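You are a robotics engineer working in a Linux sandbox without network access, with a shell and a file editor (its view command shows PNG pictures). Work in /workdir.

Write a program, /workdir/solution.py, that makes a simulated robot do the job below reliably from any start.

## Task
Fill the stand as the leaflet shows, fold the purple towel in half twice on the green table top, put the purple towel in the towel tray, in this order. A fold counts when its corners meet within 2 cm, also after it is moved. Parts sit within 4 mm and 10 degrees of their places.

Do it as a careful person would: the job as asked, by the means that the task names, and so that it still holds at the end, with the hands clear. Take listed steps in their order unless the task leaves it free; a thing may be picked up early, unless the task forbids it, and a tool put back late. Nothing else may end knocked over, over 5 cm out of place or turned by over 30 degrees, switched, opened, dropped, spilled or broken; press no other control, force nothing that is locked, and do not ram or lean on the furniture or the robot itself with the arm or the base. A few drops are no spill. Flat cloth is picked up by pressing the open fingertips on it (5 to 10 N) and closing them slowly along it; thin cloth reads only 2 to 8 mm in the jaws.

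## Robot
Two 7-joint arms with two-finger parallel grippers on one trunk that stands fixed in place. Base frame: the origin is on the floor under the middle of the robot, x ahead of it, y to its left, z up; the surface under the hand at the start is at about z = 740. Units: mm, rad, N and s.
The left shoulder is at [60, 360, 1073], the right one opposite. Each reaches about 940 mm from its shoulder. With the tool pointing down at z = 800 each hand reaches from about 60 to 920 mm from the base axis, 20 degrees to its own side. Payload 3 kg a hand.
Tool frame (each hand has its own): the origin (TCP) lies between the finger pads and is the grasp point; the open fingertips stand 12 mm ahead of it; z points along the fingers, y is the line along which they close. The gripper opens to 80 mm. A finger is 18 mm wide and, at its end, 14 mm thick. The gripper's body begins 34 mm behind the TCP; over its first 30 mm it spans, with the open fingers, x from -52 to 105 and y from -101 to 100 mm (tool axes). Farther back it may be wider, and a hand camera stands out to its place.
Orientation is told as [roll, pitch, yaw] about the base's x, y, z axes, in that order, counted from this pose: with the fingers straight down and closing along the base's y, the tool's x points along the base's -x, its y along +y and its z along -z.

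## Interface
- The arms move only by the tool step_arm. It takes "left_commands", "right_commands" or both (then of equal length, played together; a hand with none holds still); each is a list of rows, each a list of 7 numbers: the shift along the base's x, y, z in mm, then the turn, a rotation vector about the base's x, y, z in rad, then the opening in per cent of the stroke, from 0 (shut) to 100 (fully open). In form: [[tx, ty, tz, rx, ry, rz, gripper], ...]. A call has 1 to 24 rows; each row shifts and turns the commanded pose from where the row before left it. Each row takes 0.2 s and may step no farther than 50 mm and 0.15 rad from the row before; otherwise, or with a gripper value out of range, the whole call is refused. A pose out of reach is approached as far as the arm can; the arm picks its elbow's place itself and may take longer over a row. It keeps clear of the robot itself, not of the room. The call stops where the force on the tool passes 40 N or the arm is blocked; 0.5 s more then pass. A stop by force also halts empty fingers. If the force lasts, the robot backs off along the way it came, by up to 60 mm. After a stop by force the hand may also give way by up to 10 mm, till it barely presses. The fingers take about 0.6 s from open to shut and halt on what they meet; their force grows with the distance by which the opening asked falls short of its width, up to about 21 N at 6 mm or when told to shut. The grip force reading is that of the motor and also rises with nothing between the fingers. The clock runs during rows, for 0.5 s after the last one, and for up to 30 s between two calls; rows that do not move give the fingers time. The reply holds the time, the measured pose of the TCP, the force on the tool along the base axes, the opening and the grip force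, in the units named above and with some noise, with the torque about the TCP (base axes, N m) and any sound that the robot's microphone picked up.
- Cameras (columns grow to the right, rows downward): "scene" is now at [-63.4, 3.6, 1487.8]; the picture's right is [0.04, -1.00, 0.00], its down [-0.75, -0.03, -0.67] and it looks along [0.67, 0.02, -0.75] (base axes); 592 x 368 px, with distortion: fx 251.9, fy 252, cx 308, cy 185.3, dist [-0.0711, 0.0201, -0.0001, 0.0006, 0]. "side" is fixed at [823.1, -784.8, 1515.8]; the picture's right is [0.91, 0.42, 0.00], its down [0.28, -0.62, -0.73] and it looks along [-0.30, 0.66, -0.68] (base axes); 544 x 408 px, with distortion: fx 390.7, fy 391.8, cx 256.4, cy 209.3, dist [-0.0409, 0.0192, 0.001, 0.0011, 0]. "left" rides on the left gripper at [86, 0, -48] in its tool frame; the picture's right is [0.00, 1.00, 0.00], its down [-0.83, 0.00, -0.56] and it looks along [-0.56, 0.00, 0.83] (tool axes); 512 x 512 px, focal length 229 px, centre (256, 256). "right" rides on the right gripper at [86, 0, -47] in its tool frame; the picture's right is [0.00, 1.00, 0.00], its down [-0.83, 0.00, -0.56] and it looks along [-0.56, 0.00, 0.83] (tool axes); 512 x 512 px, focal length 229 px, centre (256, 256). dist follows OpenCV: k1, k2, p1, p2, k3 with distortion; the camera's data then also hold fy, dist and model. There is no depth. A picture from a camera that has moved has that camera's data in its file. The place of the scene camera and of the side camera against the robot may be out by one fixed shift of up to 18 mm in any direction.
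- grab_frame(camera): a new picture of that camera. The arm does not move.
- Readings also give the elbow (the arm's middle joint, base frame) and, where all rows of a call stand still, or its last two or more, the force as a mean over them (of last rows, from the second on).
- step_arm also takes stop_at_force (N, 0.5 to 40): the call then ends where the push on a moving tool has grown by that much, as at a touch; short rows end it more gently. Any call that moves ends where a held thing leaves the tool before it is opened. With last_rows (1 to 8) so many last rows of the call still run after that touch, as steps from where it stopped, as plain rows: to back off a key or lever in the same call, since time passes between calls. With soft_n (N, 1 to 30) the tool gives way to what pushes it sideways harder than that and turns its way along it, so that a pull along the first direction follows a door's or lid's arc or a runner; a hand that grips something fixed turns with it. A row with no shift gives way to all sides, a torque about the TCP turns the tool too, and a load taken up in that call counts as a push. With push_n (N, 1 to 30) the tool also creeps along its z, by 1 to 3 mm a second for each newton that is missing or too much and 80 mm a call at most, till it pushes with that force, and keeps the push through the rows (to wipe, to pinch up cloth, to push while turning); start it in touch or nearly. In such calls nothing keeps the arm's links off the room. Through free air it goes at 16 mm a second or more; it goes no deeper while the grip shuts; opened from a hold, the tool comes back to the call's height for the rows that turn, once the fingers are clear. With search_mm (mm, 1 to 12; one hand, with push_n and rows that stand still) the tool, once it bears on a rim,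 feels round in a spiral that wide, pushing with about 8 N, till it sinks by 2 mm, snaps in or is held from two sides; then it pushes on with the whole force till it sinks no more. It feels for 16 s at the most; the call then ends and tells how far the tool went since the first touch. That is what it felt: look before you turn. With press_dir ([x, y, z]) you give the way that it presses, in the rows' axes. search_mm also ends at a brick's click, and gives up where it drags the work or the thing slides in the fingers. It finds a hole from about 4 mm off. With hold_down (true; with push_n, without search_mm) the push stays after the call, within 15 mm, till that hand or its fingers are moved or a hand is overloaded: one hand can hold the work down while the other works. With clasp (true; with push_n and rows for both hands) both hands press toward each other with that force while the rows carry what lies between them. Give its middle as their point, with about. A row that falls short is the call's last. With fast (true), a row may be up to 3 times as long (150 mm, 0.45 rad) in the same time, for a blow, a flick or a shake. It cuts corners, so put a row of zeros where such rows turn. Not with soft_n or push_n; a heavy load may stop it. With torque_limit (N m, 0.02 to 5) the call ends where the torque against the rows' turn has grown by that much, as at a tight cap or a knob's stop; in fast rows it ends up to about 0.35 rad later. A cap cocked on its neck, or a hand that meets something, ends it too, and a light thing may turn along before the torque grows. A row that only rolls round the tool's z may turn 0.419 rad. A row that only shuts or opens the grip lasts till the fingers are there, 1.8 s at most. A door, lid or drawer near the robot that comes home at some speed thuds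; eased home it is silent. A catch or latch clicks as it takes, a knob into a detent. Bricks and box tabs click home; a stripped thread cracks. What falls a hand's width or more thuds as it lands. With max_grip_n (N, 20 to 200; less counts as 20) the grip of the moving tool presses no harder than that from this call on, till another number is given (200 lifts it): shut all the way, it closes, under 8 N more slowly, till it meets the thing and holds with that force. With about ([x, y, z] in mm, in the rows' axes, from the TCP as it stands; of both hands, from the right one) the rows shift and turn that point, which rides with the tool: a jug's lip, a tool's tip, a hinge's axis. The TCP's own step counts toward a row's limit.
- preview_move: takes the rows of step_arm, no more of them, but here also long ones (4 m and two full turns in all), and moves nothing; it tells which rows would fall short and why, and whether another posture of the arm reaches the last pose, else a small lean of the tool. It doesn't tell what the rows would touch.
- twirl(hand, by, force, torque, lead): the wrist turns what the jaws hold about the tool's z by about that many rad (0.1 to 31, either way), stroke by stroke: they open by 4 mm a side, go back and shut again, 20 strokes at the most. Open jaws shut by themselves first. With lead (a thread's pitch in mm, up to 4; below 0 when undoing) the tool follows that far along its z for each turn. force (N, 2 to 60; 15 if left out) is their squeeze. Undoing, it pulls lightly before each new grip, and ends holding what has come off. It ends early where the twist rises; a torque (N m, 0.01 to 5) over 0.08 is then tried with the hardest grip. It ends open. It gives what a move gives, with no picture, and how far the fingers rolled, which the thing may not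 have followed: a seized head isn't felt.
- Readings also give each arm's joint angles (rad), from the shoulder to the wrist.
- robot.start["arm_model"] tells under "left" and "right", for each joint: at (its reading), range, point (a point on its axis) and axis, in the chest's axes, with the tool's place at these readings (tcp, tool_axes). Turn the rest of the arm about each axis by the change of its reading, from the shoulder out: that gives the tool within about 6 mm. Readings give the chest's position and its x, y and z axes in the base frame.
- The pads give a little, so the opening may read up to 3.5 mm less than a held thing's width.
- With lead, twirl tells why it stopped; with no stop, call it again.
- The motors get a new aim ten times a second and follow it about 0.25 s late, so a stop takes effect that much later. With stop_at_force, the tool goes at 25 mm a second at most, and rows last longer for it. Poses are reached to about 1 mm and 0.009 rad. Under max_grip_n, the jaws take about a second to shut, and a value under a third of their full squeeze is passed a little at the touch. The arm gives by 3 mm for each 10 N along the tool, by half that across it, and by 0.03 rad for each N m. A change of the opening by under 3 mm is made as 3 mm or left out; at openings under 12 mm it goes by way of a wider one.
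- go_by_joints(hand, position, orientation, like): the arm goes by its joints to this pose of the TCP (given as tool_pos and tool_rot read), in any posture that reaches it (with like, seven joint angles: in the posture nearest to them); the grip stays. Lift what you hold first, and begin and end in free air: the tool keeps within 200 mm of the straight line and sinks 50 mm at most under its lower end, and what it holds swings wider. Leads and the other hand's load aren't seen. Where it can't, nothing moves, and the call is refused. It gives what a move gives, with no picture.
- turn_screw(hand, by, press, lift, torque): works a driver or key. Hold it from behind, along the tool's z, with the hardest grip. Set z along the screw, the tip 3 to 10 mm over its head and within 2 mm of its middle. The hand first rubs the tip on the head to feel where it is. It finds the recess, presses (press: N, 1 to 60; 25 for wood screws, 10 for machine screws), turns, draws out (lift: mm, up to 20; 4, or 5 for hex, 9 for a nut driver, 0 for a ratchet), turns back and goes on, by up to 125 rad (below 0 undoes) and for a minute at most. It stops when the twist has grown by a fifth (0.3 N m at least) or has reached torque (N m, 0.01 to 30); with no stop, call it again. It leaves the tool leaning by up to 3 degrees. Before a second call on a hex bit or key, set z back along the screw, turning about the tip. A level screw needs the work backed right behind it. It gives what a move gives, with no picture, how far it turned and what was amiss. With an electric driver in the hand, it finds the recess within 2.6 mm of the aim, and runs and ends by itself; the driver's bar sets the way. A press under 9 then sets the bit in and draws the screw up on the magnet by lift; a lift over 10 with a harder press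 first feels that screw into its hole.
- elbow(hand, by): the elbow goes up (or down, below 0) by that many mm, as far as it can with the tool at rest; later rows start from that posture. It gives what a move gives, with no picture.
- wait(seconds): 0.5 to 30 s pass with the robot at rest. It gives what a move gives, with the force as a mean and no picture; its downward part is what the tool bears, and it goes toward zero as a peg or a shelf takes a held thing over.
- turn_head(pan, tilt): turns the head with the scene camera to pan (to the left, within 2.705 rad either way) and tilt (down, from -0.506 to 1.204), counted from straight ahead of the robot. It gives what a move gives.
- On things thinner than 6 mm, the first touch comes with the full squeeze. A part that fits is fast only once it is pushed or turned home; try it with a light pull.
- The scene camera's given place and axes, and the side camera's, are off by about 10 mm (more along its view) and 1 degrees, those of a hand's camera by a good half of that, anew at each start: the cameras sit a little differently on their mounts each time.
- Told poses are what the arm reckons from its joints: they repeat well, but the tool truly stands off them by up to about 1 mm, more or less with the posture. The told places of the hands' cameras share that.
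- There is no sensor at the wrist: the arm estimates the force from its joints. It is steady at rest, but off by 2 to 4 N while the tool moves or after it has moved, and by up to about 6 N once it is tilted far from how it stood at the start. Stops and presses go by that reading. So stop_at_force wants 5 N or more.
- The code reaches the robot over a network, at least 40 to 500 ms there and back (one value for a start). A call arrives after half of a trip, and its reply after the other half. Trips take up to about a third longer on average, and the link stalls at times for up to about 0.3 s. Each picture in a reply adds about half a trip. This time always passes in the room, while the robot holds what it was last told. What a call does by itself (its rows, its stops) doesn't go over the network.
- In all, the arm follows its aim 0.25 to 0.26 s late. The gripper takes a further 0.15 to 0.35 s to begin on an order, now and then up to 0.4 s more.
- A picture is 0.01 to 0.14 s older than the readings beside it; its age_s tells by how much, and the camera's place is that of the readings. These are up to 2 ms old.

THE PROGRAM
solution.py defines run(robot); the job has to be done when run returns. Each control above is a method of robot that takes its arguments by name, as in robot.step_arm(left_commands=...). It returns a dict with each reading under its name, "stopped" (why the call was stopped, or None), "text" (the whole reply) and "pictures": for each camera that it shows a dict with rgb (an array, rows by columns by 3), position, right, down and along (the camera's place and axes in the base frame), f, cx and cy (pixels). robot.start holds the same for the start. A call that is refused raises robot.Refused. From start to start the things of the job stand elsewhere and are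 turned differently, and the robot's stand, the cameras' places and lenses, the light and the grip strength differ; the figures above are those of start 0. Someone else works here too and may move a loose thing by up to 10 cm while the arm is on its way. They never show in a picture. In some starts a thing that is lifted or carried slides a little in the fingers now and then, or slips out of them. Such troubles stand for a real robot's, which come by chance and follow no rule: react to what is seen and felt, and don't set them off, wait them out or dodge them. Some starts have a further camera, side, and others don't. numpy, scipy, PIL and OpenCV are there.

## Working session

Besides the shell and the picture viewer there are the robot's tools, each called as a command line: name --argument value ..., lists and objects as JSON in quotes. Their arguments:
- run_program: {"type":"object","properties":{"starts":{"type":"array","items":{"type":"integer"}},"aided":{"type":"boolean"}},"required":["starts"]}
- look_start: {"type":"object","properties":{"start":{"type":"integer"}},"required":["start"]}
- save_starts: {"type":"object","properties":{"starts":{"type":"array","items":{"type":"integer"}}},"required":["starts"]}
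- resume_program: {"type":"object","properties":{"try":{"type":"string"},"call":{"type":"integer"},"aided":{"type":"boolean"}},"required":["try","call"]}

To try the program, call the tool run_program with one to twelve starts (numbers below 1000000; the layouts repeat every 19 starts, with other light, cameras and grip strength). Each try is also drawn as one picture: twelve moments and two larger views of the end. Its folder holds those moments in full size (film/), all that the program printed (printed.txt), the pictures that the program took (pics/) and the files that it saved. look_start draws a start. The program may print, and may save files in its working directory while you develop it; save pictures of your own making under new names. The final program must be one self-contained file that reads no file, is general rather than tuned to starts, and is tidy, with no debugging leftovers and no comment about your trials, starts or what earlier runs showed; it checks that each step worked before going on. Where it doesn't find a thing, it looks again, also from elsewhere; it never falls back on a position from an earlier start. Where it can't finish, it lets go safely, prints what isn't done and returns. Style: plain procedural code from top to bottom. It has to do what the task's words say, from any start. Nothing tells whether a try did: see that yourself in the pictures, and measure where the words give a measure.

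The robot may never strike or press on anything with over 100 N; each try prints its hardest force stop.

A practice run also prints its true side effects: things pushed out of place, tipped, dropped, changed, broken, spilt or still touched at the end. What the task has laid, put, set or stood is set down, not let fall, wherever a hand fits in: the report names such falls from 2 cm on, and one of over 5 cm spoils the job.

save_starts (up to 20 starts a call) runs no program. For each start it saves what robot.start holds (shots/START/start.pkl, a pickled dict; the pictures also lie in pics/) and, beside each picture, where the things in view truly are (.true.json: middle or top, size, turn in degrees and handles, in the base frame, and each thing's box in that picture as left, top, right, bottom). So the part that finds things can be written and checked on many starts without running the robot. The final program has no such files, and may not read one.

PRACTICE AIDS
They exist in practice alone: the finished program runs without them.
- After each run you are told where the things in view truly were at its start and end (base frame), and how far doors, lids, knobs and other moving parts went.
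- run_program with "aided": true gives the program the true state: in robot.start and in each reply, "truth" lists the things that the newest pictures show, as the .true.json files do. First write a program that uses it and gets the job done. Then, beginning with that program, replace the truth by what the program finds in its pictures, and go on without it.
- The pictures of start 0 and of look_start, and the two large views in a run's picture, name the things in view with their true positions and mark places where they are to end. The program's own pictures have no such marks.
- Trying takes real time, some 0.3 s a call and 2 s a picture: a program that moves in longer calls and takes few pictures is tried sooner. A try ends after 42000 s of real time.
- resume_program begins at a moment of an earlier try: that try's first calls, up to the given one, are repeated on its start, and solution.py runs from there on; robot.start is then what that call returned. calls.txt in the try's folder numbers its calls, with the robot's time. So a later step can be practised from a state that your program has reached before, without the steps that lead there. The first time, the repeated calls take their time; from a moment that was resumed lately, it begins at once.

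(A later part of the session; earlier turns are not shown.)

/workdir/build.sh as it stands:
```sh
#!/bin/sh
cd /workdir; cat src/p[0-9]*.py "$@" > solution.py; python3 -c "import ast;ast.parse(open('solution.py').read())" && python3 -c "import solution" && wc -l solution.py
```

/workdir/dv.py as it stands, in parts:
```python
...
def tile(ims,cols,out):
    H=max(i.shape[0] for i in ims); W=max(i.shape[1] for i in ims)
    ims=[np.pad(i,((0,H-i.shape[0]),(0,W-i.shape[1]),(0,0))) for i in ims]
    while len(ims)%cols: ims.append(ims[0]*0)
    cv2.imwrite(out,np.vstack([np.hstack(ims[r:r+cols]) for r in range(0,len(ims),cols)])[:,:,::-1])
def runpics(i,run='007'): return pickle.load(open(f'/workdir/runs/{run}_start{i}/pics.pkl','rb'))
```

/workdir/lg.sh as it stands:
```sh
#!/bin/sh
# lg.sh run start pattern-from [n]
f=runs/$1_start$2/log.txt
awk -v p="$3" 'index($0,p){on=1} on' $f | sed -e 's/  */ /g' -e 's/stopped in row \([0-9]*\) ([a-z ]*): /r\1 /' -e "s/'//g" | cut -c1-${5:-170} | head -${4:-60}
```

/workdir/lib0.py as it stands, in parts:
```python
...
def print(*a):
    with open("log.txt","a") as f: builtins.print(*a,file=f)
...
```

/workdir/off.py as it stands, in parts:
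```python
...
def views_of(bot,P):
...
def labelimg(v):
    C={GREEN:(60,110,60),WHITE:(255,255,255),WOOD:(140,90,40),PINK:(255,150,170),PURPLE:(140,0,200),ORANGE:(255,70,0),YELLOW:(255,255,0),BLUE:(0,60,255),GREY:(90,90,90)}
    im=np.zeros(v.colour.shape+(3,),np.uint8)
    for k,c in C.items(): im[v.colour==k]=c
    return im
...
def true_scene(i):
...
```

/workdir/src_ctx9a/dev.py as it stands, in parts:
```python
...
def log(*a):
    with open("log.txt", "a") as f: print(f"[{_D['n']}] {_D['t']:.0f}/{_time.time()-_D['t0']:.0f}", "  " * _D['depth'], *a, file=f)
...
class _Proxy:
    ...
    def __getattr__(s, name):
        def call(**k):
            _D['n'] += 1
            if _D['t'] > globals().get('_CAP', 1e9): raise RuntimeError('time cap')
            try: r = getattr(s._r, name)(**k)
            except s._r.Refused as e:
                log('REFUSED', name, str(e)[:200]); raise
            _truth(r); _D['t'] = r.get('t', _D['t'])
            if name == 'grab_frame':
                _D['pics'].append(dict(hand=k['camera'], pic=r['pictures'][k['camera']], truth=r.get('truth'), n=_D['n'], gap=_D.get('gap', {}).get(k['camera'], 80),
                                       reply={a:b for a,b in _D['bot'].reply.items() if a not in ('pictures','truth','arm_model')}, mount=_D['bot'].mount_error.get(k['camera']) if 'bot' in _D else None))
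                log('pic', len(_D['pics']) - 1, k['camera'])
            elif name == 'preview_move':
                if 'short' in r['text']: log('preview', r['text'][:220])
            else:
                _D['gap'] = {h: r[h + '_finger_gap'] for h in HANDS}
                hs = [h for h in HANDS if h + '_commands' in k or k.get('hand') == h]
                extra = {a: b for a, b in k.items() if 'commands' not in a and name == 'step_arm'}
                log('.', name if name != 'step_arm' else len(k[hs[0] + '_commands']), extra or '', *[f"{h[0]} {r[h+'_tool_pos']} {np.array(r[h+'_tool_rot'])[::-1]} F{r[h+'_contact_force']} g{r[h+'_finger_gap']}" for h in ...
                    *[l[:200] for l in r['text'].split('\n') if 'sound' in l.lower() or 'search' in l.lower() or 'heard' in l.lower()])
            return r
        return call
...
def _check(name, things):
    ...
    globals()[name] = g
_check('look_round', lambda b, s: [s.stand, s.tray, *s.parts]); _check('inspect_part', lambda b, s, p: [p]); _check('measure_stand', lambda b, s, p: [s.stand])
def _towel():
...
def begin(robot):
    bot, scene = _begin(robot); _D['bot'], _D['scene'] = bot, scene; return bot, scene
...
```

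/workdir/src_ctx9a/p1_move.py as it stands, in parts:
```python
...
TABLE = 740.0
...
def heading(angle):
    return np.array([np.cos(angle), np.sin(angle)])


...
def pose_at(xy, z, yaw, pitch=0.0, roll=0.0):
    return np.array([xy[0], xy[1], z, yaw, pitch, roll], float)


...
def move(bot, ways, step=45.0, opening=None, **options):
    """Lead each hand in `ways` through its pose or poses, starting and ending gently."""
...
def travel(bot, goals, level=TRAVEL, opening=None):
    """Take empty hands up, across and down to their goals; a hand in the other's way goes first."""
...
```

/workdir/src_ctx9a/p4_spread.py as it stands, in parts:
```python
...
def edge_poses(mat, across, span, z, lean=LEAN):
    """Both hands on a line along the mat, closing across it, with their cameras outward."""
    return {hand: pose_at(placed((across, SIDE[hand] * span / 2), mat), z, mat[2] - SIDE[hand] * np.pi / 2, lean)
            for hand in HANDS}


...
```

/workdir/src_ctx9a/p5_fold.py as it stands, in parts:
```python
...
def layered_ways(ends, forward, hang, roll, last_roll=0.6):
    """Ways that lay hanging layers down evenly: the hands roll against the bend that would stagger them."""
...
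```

```bash
cd /workdir && python3 fe.py 034 38,39,40,43,45,46,47,48,49,50,53; grep -E "^\S+ \S+ +(err|= find |= fit|> |< |pic)" runs/034_start55/log.txt | sed -e 's/  */ /g' | cut -c1-150 | tail -42
```

```text
39 [217] fold_l 137x454 r15 g4.2/4.5>3.8/4.2  [2, 3] d=[0, -3] [1, 0] d=[9, 5]
39 [234] fold_c 139x228 r11 g10.2>6.7  order [3, 2, 1, 0] along [99, 114, 110, 106] across [68, 64, 73, 65] z [22, 17, 11, 3] MAX 16
39 [252] carry_ 141x227 r15 g12.2>10.6  order [3, 2, 1, 0] along [86, 105, 97, 119] across [61, 58, 79, 49] z [28, 20, 9, 7] MAX 38
40 [275] fold_l 137x456 r13 g4.4/4.4>4.2/4.2  [2, 3] d=[3, -5] [1, 0] d=[1, 6]
40 [291] fold_c 139x228 r10 g7.6>6.8  order [3, 2, 1, 0] along [104, 111, 114, 108] across [62, 67, 68, 66] z [23, 16, 11, 3] MAX 12
40 [309] carry_ 142x222 r12 g12.8>10.4  order [3, 2, 1, 0] along [96, 101, 98, 120] across [54, 63, 85, 58] z [28, 20, 12, 7] MAX 35
43 [238] fold_l 84x450 r15 g3.6/4.3>3.5/3.4  [2, 3] d=[13, 0] [1, 0] d=[21, 16]
45 [193] fold_l 137x457 r14 g4.0/4.0>4.0/4.0  [2, 3] d=[4, -6] [1, 0] d=[8, 6]
45 [210] fold_c 138x228 r16 g8.4>7.2  order [3, 2, 1, 0] along [96, 112, 108, 103] across [60, 64, 76, 69] z [24, 17, 12, 3] MAX 20
45 [228] carry_ 145x227 r11 g14.0>11.2  order [3, 2, 1, 0] along [91, 113, 116, 117] across [59, 55, 77, 70] z [31, 20, 16, 7] MAX 30
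46 [205] fold_l 135x458 r11 g4.3/8.9>4.0/4.0  [2, 3] d=[8, -7] [1, 0] d=[-3, 10]
46 [221] fold_c 136x226 r9 g10.2>5.0  order [3, 2, 1, 0] along [109, 112, 111, 100] across [62, 69, 66, 68] z [20, 14, 9, 3] MAX 12
46 [239] carry_ 141x224 r20 g13.9>12.2  order [3, 2, 1, 0] along [93, 93, 99, 124] across [63, 69, 80, 51] z [24, 18, 14, 9] MAX 39
47 [233] fold_l 136x461 r16 g5.0/4.2>4.6/3.8  [2, 3] d=[-13, 16] [1, 0] d=[13, -16]
47 [249] fold_c 137x233 r10 g6.6>4.6  order [0, 1, 2, 3] along [104, 115, 116, 99] across [52, 65, 61, 73] z [24, 9, 4, 4] MAX 22
47 [267] carry_ 144x232 r9 g15.4>12.8  order [0, 1, 2, 3] along [94, 117, 112, 104] across [73, 57, 70, 69] z [26, 18, 11, 7] MAX 28
48 [171] fold_l 260x448 r29 g4.1/6.8>4.0 LEFT  [3, 2] d=[9, 4] [1, 0] d=[7, 7]
48 [233] fold_l 97x460 r21 g4.2/6.0>3.8/3.7  [2, 3] d=[13, -11] [1, 0] d=[16, 10]
48 [380] fold_l 100x466 r17 g8.5/6.6>4.1/6.1  [3, 2] d=[10, -14] [0, 1] d=[18, 14]
49 [197] fold_l 135x457 r12 g4.3/6.6>4.3/3.9  [1, 0] d=[3, 6] [2, 3] d=[8, -4]
49 [214] fold_c 136x228 r11 g10.9>8.2  order [3, 2, 1, 0] along [99, 113, 111, 104] across [60, 64, 70, 66] z [26, 14, 8, 3] MAX 16
49 [232] carry_ 142x232 r12 g14.8>12.1  order [3, 2, 1, 0] along [93, 114, 115, 104] across [53, 53, 71, 68] z [29, 18, 13, 7] MAX 28
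50 [165] fold_l 137x457 r14 g3.6/4.2>3.4/3.8  [2, 3] d=[4, -3] [1, 0] d=[9, 4]
50 [181] fold_c 138x229 r15 g8.9>7.4  order [3, 2, 1, 0] along [100, 112, 111, 108] across [63, 66, 74, 65] z [22, 18, 14, 3] MAX 16
50 [199] carry_ 144x229 r10 g14.4>12.3  order [3, 2, 1, 0] along [91, 111, 113, 109] across [51, 50, 74, 64] z [26, 22, 20, 7] MAX 32
53 [293] fold_l 135x461 r12 g4.2/6.9>3.9/3.6  [2, 3] d=[5, -9] [1, 0] d=[6, 9]
53 [309] fold_c 137x229 r8 g7.2>6.6  order [3, 2, 1, 0] along [106, 112, 113, 105] across [64, 69, 70, 64] z [25, 17, 8, 3] MAX 11
53 [327] carry_ 140x228 r8 g12.6>10.2  order [3, 2, 1, 0] along [93, 108, 112, 116] across [67, 65, 72, 58] z [30, 21, 12, 7] MAX 25
[25] 35/96 = find ([364.75 173.75 0. ] 0.44) 0.1s
[25] 35/96 = find ([364.75 -26.5 0. ] 0.49) 0.1s
[25] 35/97 = find ([528.62 59.75 0. ] 0.50) 0.1s
[25] 35/97 = find ([440.1 285.5 0. ] 1.00) 0.1s
[25] 35/97 err stand [0.11 0.02] -0.1 z [740.0, 762.0] tilt 0
[25] 35/97 err tray [-0.77 0.09] 0.6 z [740.0, 765.0] tilt 0
[25] 35/97 err beaker [-343.77 183.84] 55.0 z [740.0, 815.0] tilt 0
[25] 35/97 err shampoo [-0.25 -0.25] 34.0 z [740.0, 816.0] tilt 0
[25] 35/97 err bath foam [-1.25 -1.5 ] 20.0 z [740.0, 816.0] tilt 0
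[25] 35/97 err lotion [-3.38 -1.25] 33.0 z [740.0, 816.0] tilt 0
[25] 35/97 err soap [-3.9 3.5] 64.0 z [740.0, 762.0] tilt 0
[25] 35/97 < look_round None
[26] 41/108 > seat_part beaker
[26] 41/108 > inspect_part beaker
[28] 43/115 pic 16 left
[28] 43/115 = find ([324.11 151.72 0. ] 0.83) 0.0s
[28] 43/115 = fit_edges ([324.11 151.72 0. ] 0.00 0.00) 0.0s
[28] 43/115 = find ([323.92 193.72 -1.25] 0.80) 0.1s
[28] 43/115 err beaker [-343.77 183.84] 55.0 z [740.0, 815.0] tilt 0
[28] 43/115 < inspect_part False
[30] 46/121 pic 17 left
[31] 46/122 pic 18 right
[33] 48/128 pic 19 left
[34] 48/128 pic 20 right
[34] 48/129 = find ([322.56 275.19 0. ] 1.00) 0.1s
[34] 48/129 = find ([366.25 172.25 0. ] 0.45) 0.1s
[34] 48/129 = find ([366.25 -25.75 0. ] 0.50) 0.1s
[34] 48/129 = find ([529.75 59.75 0. ] 0.54) 0.1s
[34] 48/129 = find ([440.19 285.59 0. ] 1.00) 0.1s
[35] 52/136 > inspect_part beaker
[37] 54/145 pic 21 left
[37] 54/145 = find ([334.56 257.19 0. ] 0.71) 0.0s
[37] 54/145 = fit_edges ([334.56 257.19 0. ] 0.00 0.00) 0.0s
[37] 54/145 = find ([335.12 282.31 -0.13] 0.86) 0.1s
[37] 54/145 err beaker [-334.44 264.19] 55.0 z [740.0, 815.0] tilt 0
[37] 54/145 < inspect_part False
[37] 54/145 > found_on_stand beaker
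[37] 54/145 > inspect_part beaker 96
[39] 57/150 pic 22 left
[39] 57/151 = find ([584.54 384.46 0. ] 0.69) 0.0s
[39] 57/151 = fit_edges ([584.54 384.46 0. ] 22.00 0.00) 0.0s
[39] 57/151 = find ([577.98 389.89 0.07] 0.86) 0.2s
```

```bash
cd /workdir && cat tv.py full.py | head -60; ./lg.sh 034 45 "> carry_to_tray" 40 210; grep -E "TOWEL|rect" runs/031_start2/log.txt | sed -e 's/  */ /g' | tail -14 | cut -c1-160
```

```text
# tv.py run:start:idx,.. [cols] : merged top views (pictures idx-1, idx) with true corners
from off import *
ims=[]
for a in sys.argv[1].split():
    run,i,sel=a.split(':'); P=runpics(int(i),run); bot,scene=true_scene(int(i)%19)
    for k in map(int,sel.split(',')):
        ps=P[k-1:k+1]; V=views_of(bot,ps); t=[t for p in ps for t in p['truth'] or [] if t['name']=='purple towel']
        C=np.array(t[-1]['own_corners']) if t else np.zeros((0,3)); c=t[-1]['centre'] if t else (500,0)
        x0,x1,y0,y1=c[0]-190,c[0]+190,c[1]-290,c[1]+290
        res=float(sys.argv[3]) if len(sys.argv)>3 else 1.7; u,w=np.meshgrid(np.arange(y1,y0,-res),np.arange(x1,x0,-res)); X=np.dstack([w,u,u*0+747.])
        L=[cv2.remap(p['pic']['rgb'],project(v,X).astype(np.float32),None,cv2.INTER_CUBIC) for p,v in zip(ps,V)]
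        d=[np.where(in_sight(v,project(v,X)),np.linalg.norm(X-v.origin,axis=2),1e9) for v in V]
        im=np.clip(np.where((d[0]<d[1])[...,None],L[0],L[1])*1.5,0,255).astype(np.uint8)
        for n,c in enumerate(C): q=(int((y1-c[1])/res),int((x1-c[0])/res)); cv2.circle(im,q,2,(255,255,0),-1); cv2.putText(im,str(n),q,0,.45,(255,255,0))
        cv2.putText(im,f'{i}:{k}',(4,14),0,.5,(255,255,255)); ims.append(im)
h,w=min(i.shape[0] for i in ims),min(i.shape[1] for i in ims)
tile([i[:h,:w] for i in ims],int(sys.argv[2]) if len(sys.argv)>2 else 4,'v/a.png')
# full.py run:start:idx,.. [cols] [size]: whole pictures
from off import *
ims=[]
for a in sys.argv[1].split():
    run,i,sel=a.split(':'); P=runpics(int(i),run)
    for k in sel.split(','):
        im=np.clip(P[int(k)]['pic']['rgb'][20:440,46:466]*1.35,0,255).astype(np.uint8).copy()
        s=int(sys.argv[3]) if len(sys.argv)>3 else 320; im=cv2.resize(im,(s,s),interpolation=cv2.INTER_AREA)
        cv2.putText(im,f"{run}:{i}:{k} {P[int(k)]['hand'][0]}",(4,14),0,.5,(255,255,255)); ims.append(im)
tile(ims,int(sys.argv[2]) if len(sys.argv)>2 else 4,'v/a.png')
[228] 432/2093 > carry_to_tray 
[229] 435/2098 . 9 l [360.0, 540.6, 1089.8] [-0. 0. -0.01] F[0.9, -0.6, 0.5] g79.6 
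[230] 435/2099 > pinch {right:[455.26 30.76 764. 0.71 0. 0.2 ]} 70.00
[231] 438/2103 . 11 r [455.4, 31.5, 789.2] [ 0.7 -0. 0.2] F[-0.2, 1.3, 1.9] g69.6 
[232] 440/2112 . 7 {stop_at_force: 7, max_grip_n: 200} r [455.6, 30.3, 764.5] [ 0.71 -0. 0.2 ] F[-0.1, 0.4, -0.1] g69.6 
[233] 442/2125 . 5 {push_n: 8} r [455.4, 30.6, 762.1] [ 0.71 -0. 0.2 ] F[-0.1, -0.1, 7.2] g69.6 
[234] 447/2175 . 19 {push_n: 8} r [455.8, 32.2, 764.3] [0.72 0. 0.2 ] F[-2.7, 3.7, 9.6] g14.0 
[235] 448/2189 . 1 r [455.9, 32.3, 764.2] [0.72 0. 0.2 ] F[-2.9, 3.6, 9.6] g14.0 
[235] 448/2189 < pinch None
[236] 448/2193 pic 67 right
[236] 448/2193 TOWEL [[392, 204, 743], [394, 213, 752], [384, 207, 757], [394, 189, 766]] open 0.24 top 785.0
[237] 454/2264 . 24 r [526.2, -99.4, 1014.2] [-0.19 -0.01 -0. ] F[-1.8, 1.3, -0.2] g11.6 
[238] 457/2307 . 13 r [683.2, -333.8, 1013.8] [-1.19 -0. 0. ] F[-1.8, 1.7, -0.7] g11.2 
[239] 457/2312 pic 68 right
[239] 457/2312 = find ([0. 0. 0.] 0.00) 0.0s
[239] 457/2312 > lay_layers {right:<(5, 6)>} 44
[240] 459/2328 . 2 r [683.4, -334.0, 979.5] [-1.19 0. -0. ] F[-1.5, 1.8, 0.4] g11.2 
[241] 463/2385 . 19 r [438.8, -432.4, 792.0] [-1.19 -0. 0.55] F[-1.1, 1.6, 1.0] g11.2 
[242] 463/2388 pic 69 right
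[243] 463/2394 pic 70 scene
[243] 463/2394 TOWEL [[637, -417, 747], [640, -425, 756], [628, -406, 760], [610, -420, 771]] open 0.24 top 807.0
[243] 463/2394 > release {right:<(5, 6)>} [-0.93 -0.38] 44
[244] 466/2411 . 4 r [421.9, -439.0, 791.4] [-1.18 0. 0.55] F[-0.4, 0.9, 0.6] g52.0 
[245] 467/2422 . 5 r [409.7, -444.6, 875.2] [-1.18 0. 0.54] F[-0.6, 1.7, 0.3] g51.6 
[245] 467/2422 < release None
[245] 467/2422 < lay_layers None
[245] 467/2422 < carry_to_tray True
[245] 467/2422 > give_up_hold 
[245] 467/2422 < give_up_hold None
[246] 472/2430 . 18 l [509.8, -167.1, 1110.0] [0. 0.3 0.01] F[0.0, -0.6, 0.7] g79.6 r [567.8, -575.0, 1109.8] [0. 0.3 0.01] F[-0.3, 1.2, -0.5] g79.6 
[247] 472/2432 pic 71 left
[248] 472/2433 pic 72 right
[248] 472/2433 TOWEL [[631, -419, 747], [633, -426, 756], [621, -408, 760], [603, -421, 771]] open 0.28 top 780.0
[248] 472/2433 seen 32908 [([428, -517], 1.8, 0.6), ([628, -424], 1.6, 0.3), ([571, -300], 1.8, 0.9), ([372, -395], 1.9, 0.5)]
[248] 472/2433 rect [ 495.38 -407.19 -1.12] [145.16 226.94] 10.9
[248] 472/2433 = find ([471.08 276.9 1.87] 0.87) 0.0s
[248] 472/2433 = note_place None 0.0s
[248] 472/2433 = folds_shown 2 0.0s
[248] 472/2433 = lies_in_tray True 0.0s
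[249] 475/2439 . 7 r [359.5, -539.4, 1090.6] [ 0. -0.01 -0.01] F[-1.5, 0.3, 0.2] g79.6 
[16] 341/1300 TOWEL [[608, -224, 743], [612, -227, 752], [604, 228, 749], [611, 231, 743]] open 0.51 top 758.0
[16] 341/1300 rect [550.82 2.46 0. ] [136.24 455.99] 9.4
[23] 357/1361 TOWEL [[609, -222, 743], [613, -225, 752], [601, 213, 764], [595, 220, 743]] open 0.48 top 779.0
[26] 364/1419 TOWEL [[609, -222, 743], [613, -226, 752], [606, -178, 832], [601, -139, 813]] open 0.26 top 835.0
[28] 366/1438 TOWEL [[609, -222, 743], [612, -226, 752], [607, -191, 796], [602, -155, 773]] open 0.26 top 799.0
[30] 368/1450 TOWEL [[609, -224, 743], [612, -228, 752], [608, -220, 779], [613, -209, 781]] open 0.26 top 790.0
[32] 370/1461 TOWEL [[609, -224, 743], [613, -228, 749], [610, -225, 759], [616, -214, 765]] open 0.27 top 770.0
[36] 377/1473 TOWEL [[609, -224, 743], [613, -228, 749], [610, -225, 759], [616, -214, 765]] open 0.27 top 770.0
[36] 377/1473 rect [ 551.13 -110.47 -0.04] [136.23 229.85] 7.9
[43] 392/1548 TOWEL [[607, -187, 745], [608, -192, 750], [602, -197, 759], [610, -161, 803]] open 0.23 top 803.0
[46] 400/1620 TOWEL [[462, -394, 941], [469, -394, 944], [468, -400, 951], [457, -387, 999]] open 0.08 top 999.0
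[48] 405/1667 TOWEL [[687, -508, 770], [695, -508, 773], [694, -515, 780], [683, -503, 829]] open 0.23 top 829.0
[50] 407/1684 TOWEL [[726, -522, 747], [739, -533, 747], [739, -537, 757], [731, -524, 766]] open 0.27 top 773.0
[52] 409/1690 TOWEL [[726, -522, 747], [739, -533, 747], [739, -537, 757], [731, -524, 766]] open 0.27 top 773.0
```

```bash
cd /workdir && python3 full.py "034:45:67,68,69 034:39:74,75,76 034:40:90,91,92 031:2:11,12,13" 6 300 && cp v/a.png v/b.png && python3 tv.py "034:45:66,72 034:39:73,79 034:40:89,95" 6 1.25
```

```text
(no output)
```

View /workdir/v/b.png

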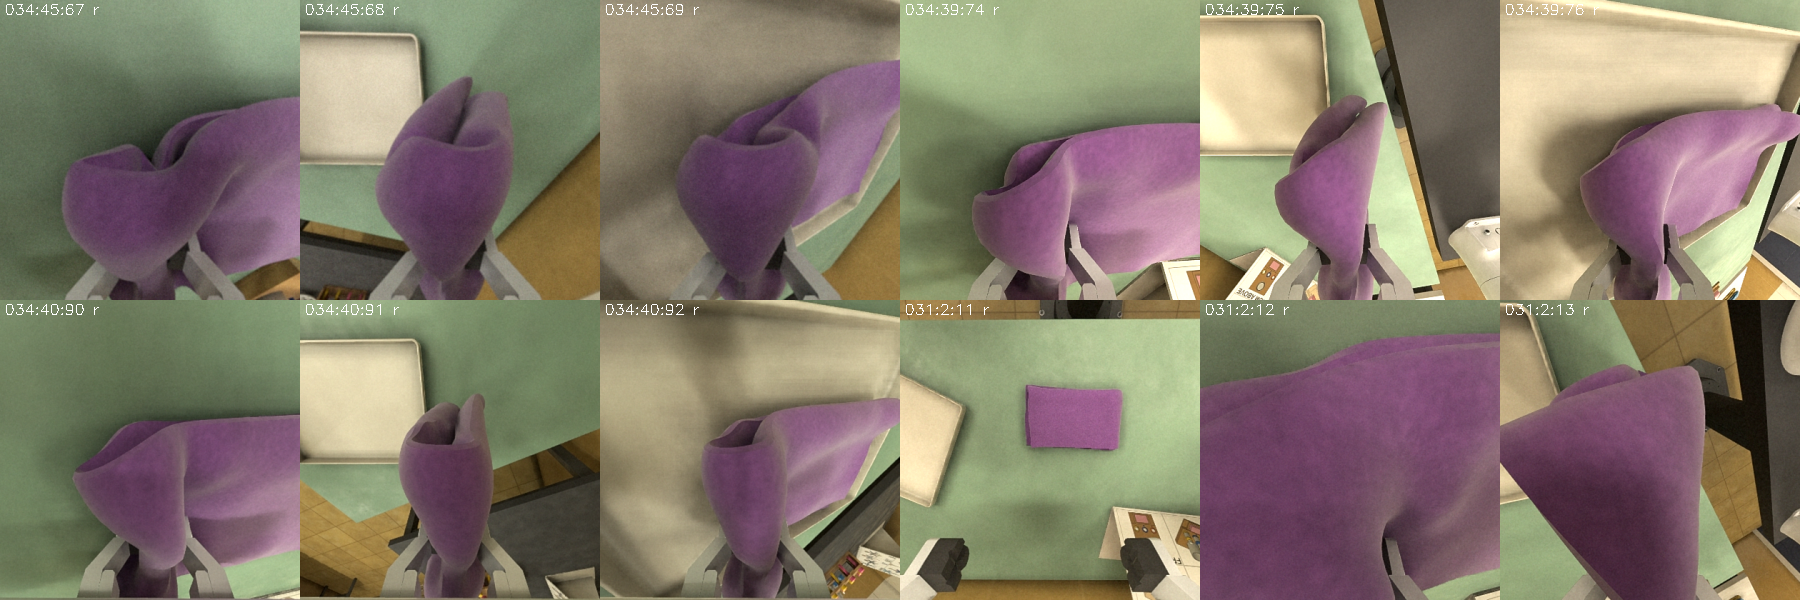

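View /workdir/v/a.png

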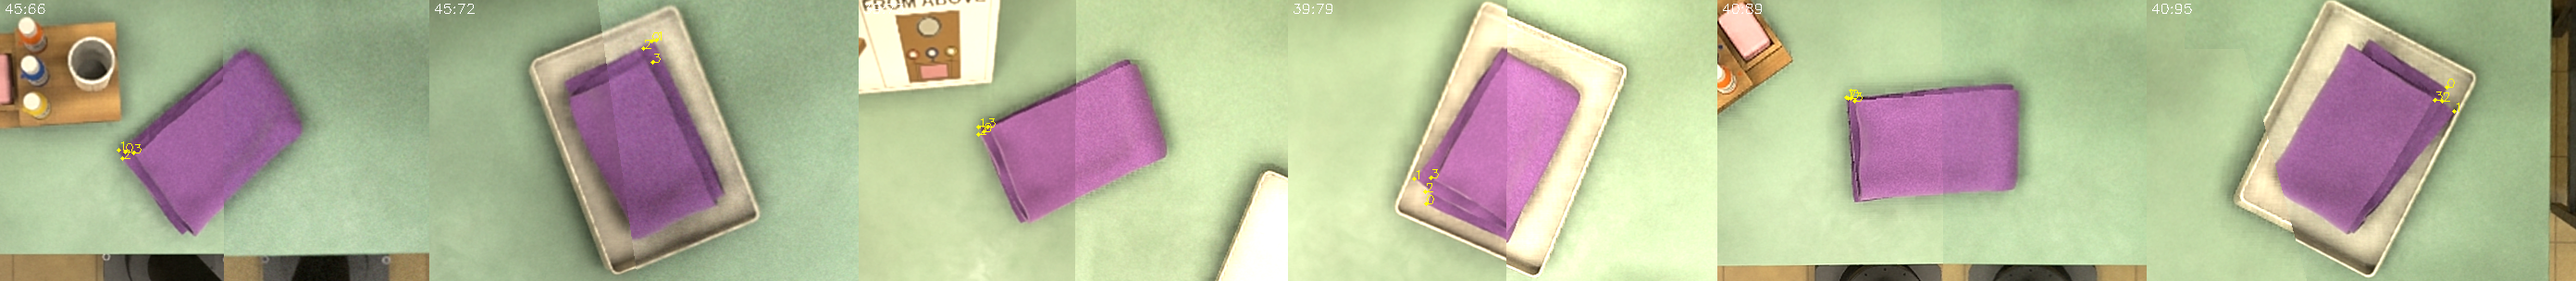

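```bash
cd /workdir && ./lg.sh 034 43 "> fold_lengthwise" 22 250; echo; awk '/^\[233\]/{on=1} on' runs/034_start48/log.txt | sed -e 's/  */ /g' -e "s/'//g" | grep -A24 "> fold_l" | cut -c1-250 | head -26; echo; grep -B7 -A3 "passed it" runs/034_start49/log.txt | sed -e 's/  */ /g' -e "s/'//g" | cut -c1-290
```

```text
[238] 526/2730 > fold_lengthwise 
[238] 526/2732 = choose_mat [516. -36. 0.] 1.4s
[239] 526/2736 > pinch {left:[646.87 214.17 755. -2.18 0.44 0. ] right:[ 580.19 -189.71 755. 0.96 0.44 0. ]} 48.00
[240] 534/2746 . 22 l [647.1, 215.1, 779.9] [-2.19 0.45 -0. ] F[0.3, 1.4, -0.9] g48.0 r [580.7, -190.3, 780.0] [0.96 0.45 0. ] F[-2.0, -0.1, 2.0] g48.0 
[241] 536/2758 . 7 {stop_at_force: 7, max_grip_n: 200} l [647.2, 213.5, 759.2] [-2.18 0.44 -0. ] F[0.7, 0.2, 0.4] g48.0 r [580.8, -188.7, 759.7] [0.96 0.44 0. ] F[0.0, -0.6, 3.9] g48.0 STOP r7 the force on the tool changed by as much as was asked; th
[242] 538/2770 . 5 {push_n: 8} l [648.5, 214.4, 758.1] [-2.18 0.44 0. ] F[-0.6, -2.4, 7.7] g48.0 r [580.2, -189.7, 758.9] [ 0.96 0.44 -0. ] F[-3.3, 1.4, 7.3] g48.0 
[243] 553/2869 . 12 {push_n: 8} l [649.0, 214.5, 758.0] [-2.18 0.44 -0. ] F[1.3, 0.1, 8.6] g3.6 r [580.3, -189.8, 758.7] [ 0.96 0.43 -0. ] F[0.6, -0.1, 9.8] g4.3 
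[244] 554/2877 . 1 l [649.2, 214.6, 758.0] [-2.18 0.43 0. ] F[-0.7, -0.6, 8.6] g3.6 r [580.3, -189.8, 758.7] [ 0.96 0.43 -0. ] F[1.1, 0.0, 8.9] g4.3 
[244] 554/2877 < pinch None
[245] 554/2880 pic 67 right
[245] 554/2880 TOWEL [[546, 252, 743], [771, 220, 745], [693, -226, 743], [458, -194, 743]] open 0.89 top 758.0
[245] 554/2880 > lay_layers {left:<(5, 6)> right:<(5, 6)>} 42.00
[246] 559/2921 . 19 l [660.3, 170.8, 896.3] [-1.57 0.28 1.1 ] F[-1.9, -2.1, -1.0] g3.5 r [660.5, -242.9, 897.1] [ 1.56 0.28 -1.1 ] F[1.0, -0.3, 2.1] g3.6 
[247] 561/2932 . 15 l [617.7, 170.6, 876.1] [-1.56 0.28 1.1 ] F[-2.1, -1.8, -0.7] g3.5 r [610.6, -241.4, 869.9] [ 1.57 0.28 -1.1 ] F[2.3, -0.3, -0.2] g3.6 
[247] 561/2932 < lay_layers None
[247] 561/2932 < fold_lengthwise True
[247] 561/2932 > give_up_hold 
[248] 564/2957 . 11 l [617.0, 170.7, 875.6] [-1.57 -0. 0.01] F[-1.4, 0.4, -1.7] g3.5 r [610.3, -241.5, 870.4] [ 1.57 0. -0.01] F[-0.6, -0.4, 1.1] g3.4 
[249] 570/3006 . 24 {stop_at_force: 7} l [618.1, 170.7, 770.6] [-1.56 0.01 0. ] F[-1.2, 0.3, 1.5] g3.5 r [610.9, -241.3, 772.7] [1.57 0. 0. ] F[-1.6, -0.6, 6.4] g3.4 
[250] 570/3011 pic 68 right
[251] 570/3017 pic 69 scene
[251] 570/3017 TOWEL [[583, 179, 743], [645, 188, 746], [657, -259, 749], [644, -260, 744]] open 0.32 top 778.0

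[233] 460/2330 > fold_lengthwise 
[233] 460/2331 = choose_mat [465. 33. 0.52] 0.5s
[234] 460/2335 preview right hand would fall short: row 12, 13, 14, 15, 16 (row 12: joint 5 at its end (1 is at the shoulder); short by 13.0 mm and 0.0 rad; another posture of the arm reaches the last pose)
[235] 460/2337 > pinch {left:[432.17 208.05 755. -2.11 0.28 0. ] right:[ 396.19 -199.63 755. 1.03 0.28 0. ]} 48.00
[236] 467/2346 . 21 l [432.2, 208.4, 779.6] [-2.1 0.28 0. ] F[0.5, 0.0, 1.2] g48.0 r [395.6, -200.5, 779.9] [1.03 0.28 0. ] F[0.7, 0.2, 0.4] g48.0 
[237] 469/2354 . 7 {stop_at_force: 7, max_grip_n: 200} l [432.3, 208.3, 758.4] [-2.11 0.28 0. ] F[1.4, -0.5, 2.2] g48.0 r [396.1, -198.8, 758.3] [ 1.03 0.27 -0. ] F[1.3, 0.8, 3.6] g48.0 STOP stopped in row 7 (right hand): the force on the tool change
[238] 471/2366 . 5 {push_n: 8} l [432.7, 208.3, 757.3] [-2.11 0.27 0. ] F[1.1, 0.9, 7.3] g48.0 r [396.0, -199.7, 757.6] [ 1.03 0.27 -0. ] F[1.7, 2.0, 7.2] g48.0 
[239] 486/2455 . 12 {push_n: 8} l [433.2, 208.2, 757.3] [-2.11 0.28 -0. ] F[-0.1, -0.8, 8.2] g4.2 r [396.1, -199.4, 757.5] [ 1.03 0.28 -0.01] F[-1.2, 1.0, 8.5] g6.0 
[240] 486/2462 . 1 l [433.2, 208.2, 757.3] [-2.11 0.28 -0. ] F[-0.1, -0.8, 8.1] g4.2 r [396.1, -199.4, 757.5] [ 1.03 0.28 -0.01] F[-1.3, 1.0, 8.5] g6.0 
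[240] 486/2462 < pinch None
[241] 486/2465 pic 69 right
[241] 486/2465 TOWEL [[316, 235, 745], [550, 226, 748], [506, -228, 743], [273, -216, 744]] open 0.89 top 758.0
[241] 486/2465 > lay_layers {left:<(5, 6)> right:<(5, 6)>} 42.00
[242] 492/2505 . 21 l [487.4, 284.3, 896.8] [-1.05 0.28 0.8 ] F[1.2, -1.8, 0.6] g3.8 r [692.6, -73.0, 897.7] [ 2.09 0.28 -0.79] F[-3.7, 1.4, -1.0] g3.7 
[243] 494/2522 . 14 l [410.5, 238.6, 853.6] [-1.04 0.28 0.8 ] F[2.2, -1.6, 2.5] g3.8 r [632.6, -107.9, 863.5] [ 2.09 0.28 -0.8 ] F[-2.6, 2.1, -1.9] g3.7 
[243] 494/2522 < lay_layers None
[243] 494/2522 < fold_lengthwise True
[243] 494/2522 > give_up_hold 
[244] 497/2544 . 9 l [410.4, 238.6, 854.1] [-1.04 -0.01 0. ] F[1.0, -0.2, 0.2] g3.8 r [632.1, -107.6, 863.4] [ 2.1 -0. -0. ] F[-0.6, 1.5, 0.8] g3.7 
[245] 502/2585 . 21 {stop_at_force: 7} l [410.7, 238.9, 770.5] [-1.04 0. -0. ] F[1.8, 0.3, 1.7] g3.8 r [632.5, -107.6, 770.4] [ 2.09 -0. -0. ] F[-0.7, 0.3, 2.9] g3.7 
[246] 502/2588 pic 70 right
[247] 502/2593 pic 71 scene
[247] 502/2593 TOWEL [[435, 267, 743], [444, 284, 754], [684, -103, 752], [678, -119, 743]] open 0.37 top 771.0
[247] 502/2593 > release (left right)
[248] 504/2610 . 4 l [410.7, 238.8, 770.1] [-1.04 0. -0. ] F[1.6, 0.3, 1.1] g49.4 r [632.3, -107.5, 770.2] [ 2.09 -0.01 0. ] F[0.5, 1.0, 0.7] g50.3 
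--

[162] 316/1376 > lay_by_edge {worth=3.86 poses={left:[352.65 335. 755. -1.02 0.28 0. ] right:[536.08 -7.16 755. 2.12 0.28 0. ]} lead=1.00 inward={left:[ 0.3 -0.95] right:[-0.96 0.27]}}
[162] 316/1376 = choose_mat [468. 123. 0.] 0.2s
[162] 316/1376 > take_hold {left:[352.65 335. 755. -1.02 0.28 0. ] right:[536.08 -7.16 755. 2.12 0.28 0. ]} {left:[ 0.3 -0.95] right:[-0.96 0.27]}
[162] 316/1376 > pinch {left:[352.65 335. 755. -1.02 0.28 0. ] right:[536.08 -7.16 755. 2.12 0.28 0. ]} 42.00
[163] 322/1387 . 21 l [353.0, 335.8, 779.7] [-1.02 0.28 -0. ] F[0.7, -1.3, 1.2] g42.1 r [536.5, -7.0, 779.3] [2.12 0.28 0. ] F[-0.7, 1.0, -0.2] g42.1 
[164] 324/1399 . 7 {stop_at_force: 7, max_grip_n: 200} l [352.5, 335.0, 756.7] [-1.02 0.28 -0. ] F[1.1, -1.6, 0.2] g42.1 r [537.0, -6.9, 759.3] [2.12 0.28 0. ] F[-1.3, 0.8, 1.8] g42.1 STOP stopped in row 7 (right hand): the force on the tool changed by as much as was asked; the commanded p
[165] 326/1413 . 5 {push_n: 8} l [353.0, 335.2, 754.4] [-1.02 0.28 0. ] F[2.2, -3.2, 5.8] g42.1 r [536.8, -7.5, 758.0] [ 2.12 0.28 -0. ] F[-3.7, 1.2, 8.2] g42.1 
[166] 328/1431 . 11 {push_n: 8} l [351.7, 335.3, 754.6] [-1.03 0.27 0. ] F[1.3, -1.7, 0.5] g28.9 r [536.8, -7.9, 759.1] [ 2.11 0.27 -0.01] F[0.0, 2.0, 2.4] g30.4 STOP stopped in row 3 (left hand): the force on the tool passed its limit at 68 N (the readings are from after the stop); the co
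[167] 332/1463 . 8 {push_n: 8} l [351.6, 335.4, 754.4] [-1.02 0.27 -0. ] F[0.1, -0.9, 7.7] g7.0 r [537.7, -7.9, 758.3] [ 2.11 0.27 -0.01] F[-1.0, 2.2, 7.2] g3.9 
[168] 332/1475 . 1 l [351.6, 335.4, 754.4] [-1.02 0.27 -0. ] F[0.2, -1.0, 7.6] g7.0 r [537.7, -7.9, 758.3] [ 2.11 0.27 -0.01] F[-1.1, 2.2, 7.1] g3.9 
[168] 332/1475 < pinch None
```

```bash
cd /workdir && python3 full.py "034:43:67,68,69 034:48:69,70,71 034:48:51,52 034:55:0,16,21 034:49:50" 6 300 && cp v/a.png v/b.png && python3 tv.py "034:43:66,71 034:48:68,73,115" 5 1.6
```

```text
(no output)
```

View /workdir/v/b.png

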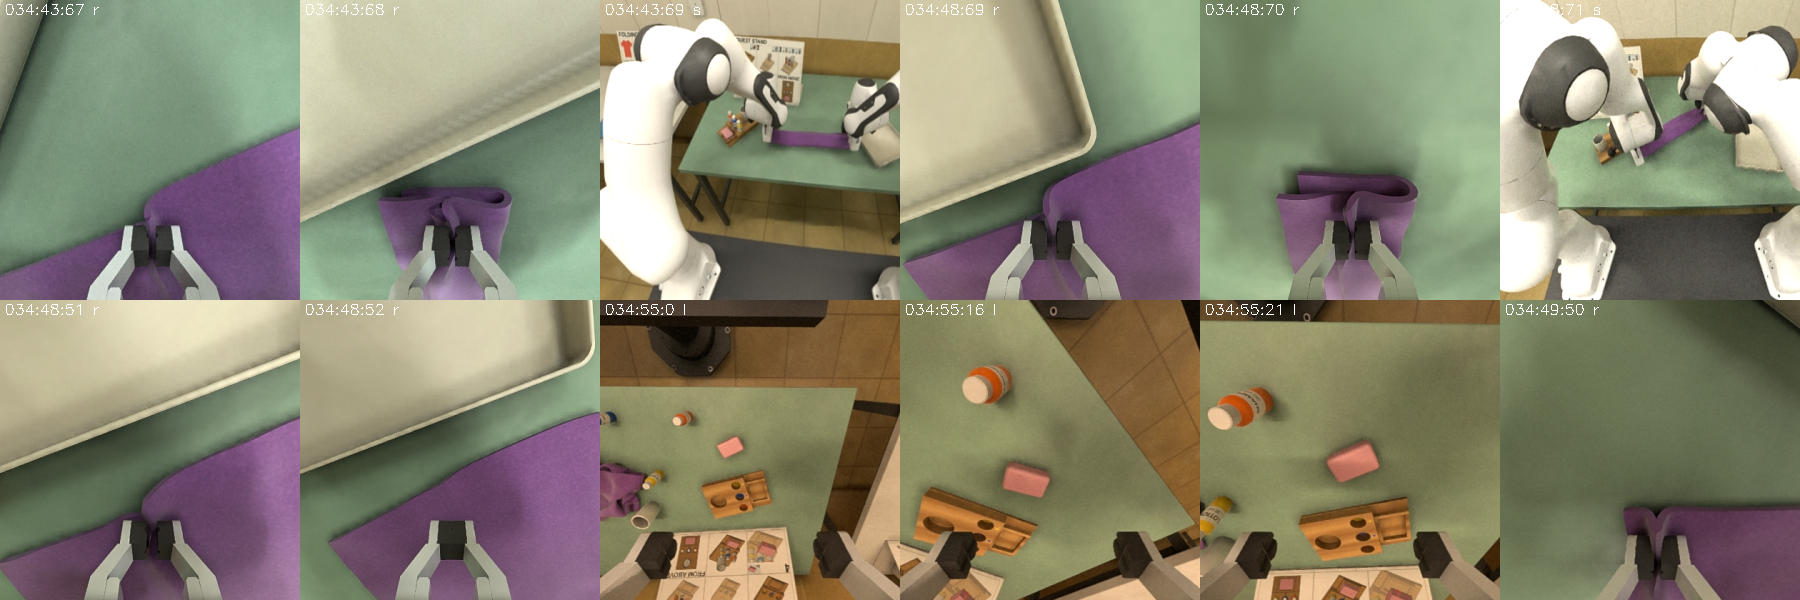

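View /workdir/v/a.png

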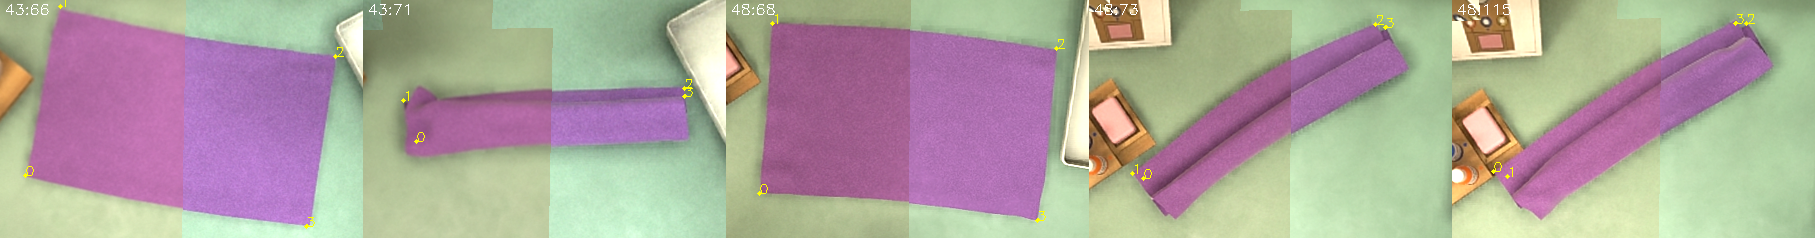

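```bash
cd /workdir && ls runs/034_start43 runs/034_start43/film | head -30; sed -n 246,248p runs/034_start43/calls.txt | cut -c1-400; python3 - <<'E'
from off import *
for r,i,k in (('034',43,68),('034',48,70)):
    P=runpics(i,r); print({a:b for a,b in P[k]['reply'].items() if 'joint' in a or 'elbow' in a})
    print(P[k]['reply']['text'][:600])
P=runpics(55,'034'); bot,scene=true_scene(17)
V=views_of(bot,[P[k] for k in (0,1,2,3,16,21)])
print(bot.table_tone)
tile([cv2.resize(np.hstack([p['pic']['rgb'],labelimg(v)]),(600,300)) for p,v in zip([P[k] for k in (0,1,2,3,16,21)],V)],3,'v/a.png')
E
grep -h "preview" runs/034_start*/log.txt | sed -e 's/  */ /g' | cut -c1-260 | grep -v "^\[[0-9][0-9]\] " | head -20
```

```text
runs/034_start43:
calls.txt
film
film.png
log.txt
pics
pics.pkl
printed.txt
solution.py

runs/034_start43/film:
00_0s.png
01_47s.png
02_99s.png
03_140s.png
04_199s.png
05_279s.png
06_412s.png
07_553s.png
08_658s.png
09_697s.png
10_824s.png
11_902s.png
246 559.0 s step_arm
247 560.7 s step_arm
248 563.9 s step_arm
{'left_joint angles': [0.379, 0.627, -0.047, 2.04, 0.049, 0.476, -1.262], 'left_elbow': [296.1, 271.2, 1281.0], 'right_joint angles': [-0.108, 0.6, 0.291, 2.126, -0.375, 0.464, -1.098], 'right_elbow': [305.1, -363.0, 1289.0], "left joints allow a turn about the tool's z of": [2.967, -4.014], "right joints allow a turn about the tool's z of": [4.014, -2.967]}
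t: 569.6
left_tool_pos: [618.1, 170.7, 770.6]
left_tool_rot: [0.003, 0.005, -1.558]
left_contact_force: [-1.2, 0.3, 1.5]
left_wrist_torque: [0.03, -0.06, -0.09]
left_finger_gap: 3.5
left_grasp_force: 42.5
left_joint angles: [0.379, 0.627, -0.047, 2.04, 0.049, 0.476, -1.262]
left_elbow: [296.1, 271.2, 1281.0]
right_tool_pos: [610.9, -241.3, 772.7]
right_tool_rot: [0.0, 0.002, 1.569]
right_contact_force: [-1.6, -0.6, 6.4]
right_wrist_torque: [0.18, -0.19, -0.12]
right_finger_gap: 3.4
right_grasp_force: 41.8
right_joint angles: [-0.108, 0.6, 0.291, 2.126, -0.375, 0.464, -1.098]
right_elbow: [305.
{'left_joint angles': [-1.962, -0.4, 2.52, 2.677, 1.045, 0.265, -1.475], 'left_elbow': [175.1, 207.0, 1338.1], 'right_joint angles': [-2.119, -0.848, 2.512, 1.848, 0.761, 0.698, -2.145], 'right_elbow': [247.9, -144.9, 1232.1], "left joints allow a turn about the tool's z of": [2.443, -3.665], "right joints allow a turn about the tool's z of": [4.363, -1.745]}
t: 501.8
left_tool_pos: [410.7, 238.9, 770.5]
left_tool_rot: [-0.002, 0.002, -1.042]
left_contact_force: [1.8, 0.3, 1.7]
left_wrist_torque: [-0.07, 0.26, -0.07]
left_finger_gap: 3.8
left_grasp_force: 30.3
left_joint angles: [-1.962, -0.4, 2.52, 2.677, 1.045, 0.265, -1.475]
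left_elbow: [175.1, 207.0, 1338.1]
right_tool_pos: [632.5, -107.6, 770.4]
right_tool_rot: [-0.003, -0.002, 2.091]
right_contact_force: [-0.7, 0.3, 2.9]
right_wrist_torque: [0.05, -0.23, -0.13]
right_finger_gap: 3.7
right_grasp_force: 34.2
right_joint angles: [-2.119, -0.848, 2.512, 1.848, 0.761, 0.698, -2.145]
right_elbow: [
{'left': array([-0.1, -0.2,  4.9]), 'right': array([-0.1, -0.3,  4.8], dtype=float32)}
[121] 201/532 preview left hand would fall short: row 1, 2, 3 (row 1: joint 4 at its end (1 is at the shoulder); short by 11.0 mm and 0.262 rad; another posture of the arm reaches the last pose)
[122] 201/533 preview left hand would fall short: row 1, 2 (row 1: joint 4 at its end (1 is at the shoulder); short by 10.0 mm and 0.244 rad; another posture of the arm reaches the last pose)
[194] 365/1709 preview right hand would fall short: row 13, 14, 15 (row 13: joint 2, 5 at its end (1 is at the shoulder); short by 12.0 mm and 0.017 rad; another posture of the arm reaches the last pose)
[172] 319/1489 preview right hand would fall short: row 12, 13, 14, 15, 16 (row 12: joint 5 at its end (1 is at the shoulder); short by 12.0 mm and 0.0 rad; another posture of the arm reaches the last pose)
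[234] 460/2335 preview right hand would fall short: row 12, 13, 14, 15, 16 (row 12: joint 5 at its end (1 is at the shoulder); short by 13.0 mm and 0.0 rad; another posture of the arm reaches the last pose)
[381] 801/4440 preview right hand would fall short: row 13, 14, 15, 16 (row 13: joint 2, 5 at its end (1 is at the shoulder); short by 24.0 mm and 0.017 rad; another posture of the arm reaches the last pose)
[198] 392/1920 preview left hand would fall short: row 12, 13, 14, 15, 16 (row 12: joint 2, 5 at its end (1 is at the shoulder); short by 22.0 mm and 0.017 rad; another posture of the arm reaches the last pose)
```

View /workdir/v/a.png

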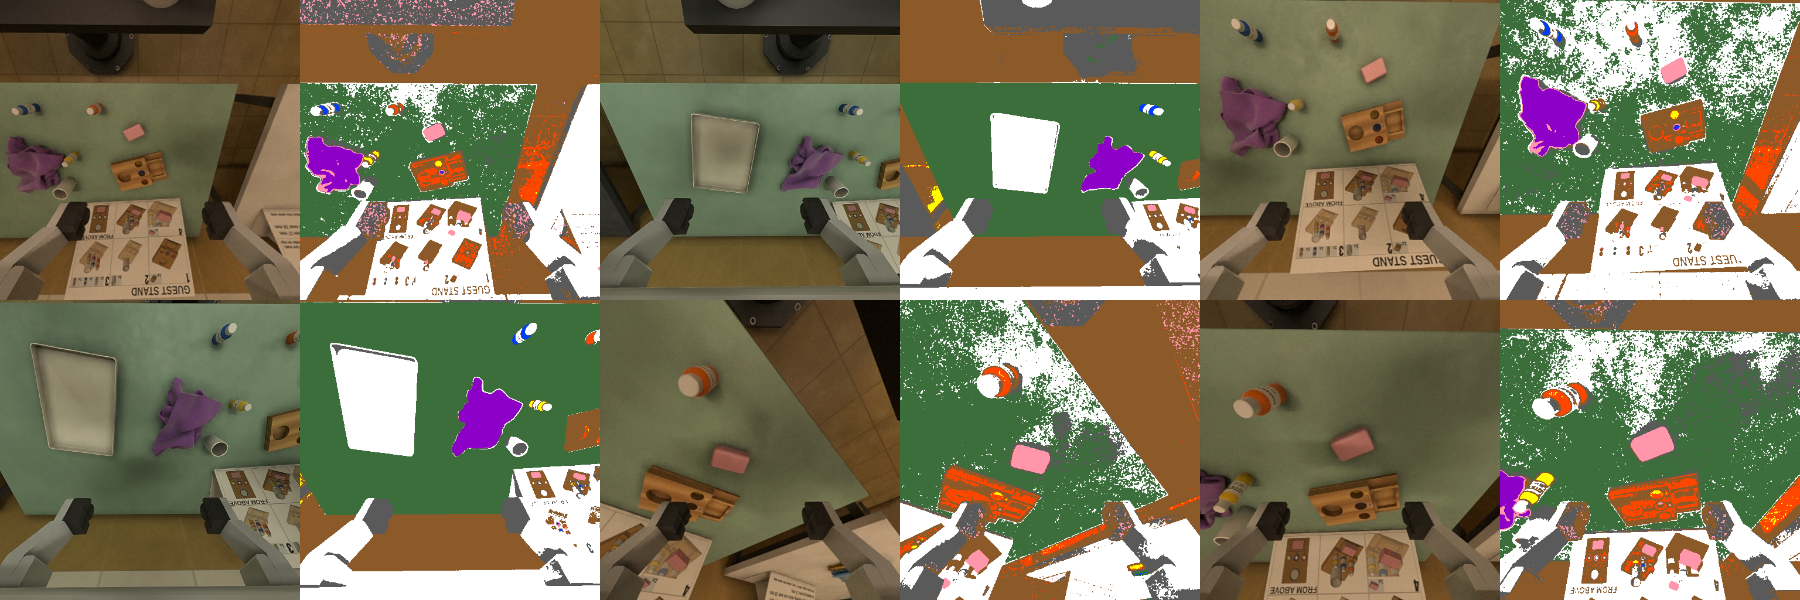

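```bash
cd /workdir && python3 - <<'E'
s=open('src/dev.py').read()
s=s.replace("""*[l[:200] for l in r['text'].split('\\n') if 'sound' in l.lower() or 'search' in l.lower() or 'heard' in l.lower()])""",
"""*['NOTE ' + l[:260] for l in r['text'].split('\\n') if l and not r.get('stopped') and not l.startswith(('t:', 'left_', 'right_', 'chest', 'head', 'left joints', 'right joints'))])""")
s=s.replace("lambda b, s, p: [p]); _check('measure_stand'","lambda b, s, p, *a: [p]); _check('measure_stand'")
open('src/dev.py','w').write(s)
E
cat > src/exp.py <<'E'

def dev_run(robot):
    bot, scene = begin(robot)
    mat, roll = {43: ((516, -36, 0), 1.1), 48: ((465, 33, 0.52), 0.8)}[_START]
    for lean in (0.28, 0.0):
      for up in (60,):
        ways = layered_ways(edge_poses(np.array(mat, float), -53, 414, TABLE + 40, lean), -heading(mat[2]), 128, roll)
        ways = {h: w + [0, 0, up, 0, 0, 0] for h, w in ways.items()}
        travel(bot, {h: pose_at(w[0], 950, w[0, 3]) for h, w in ways.items()}, opening=5)
        move(bot, {h: w[0] for h, w in ways.items()}, step=25)
        move(bot, {h: w[1:] for h, w in ways.items()}, step=20)
        log(bot.reply['text'])
        robot.grab_frame(camera='scene')
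E
./build.sh src/dev.py src/exp.py
```

```text
1805 solution.py
```

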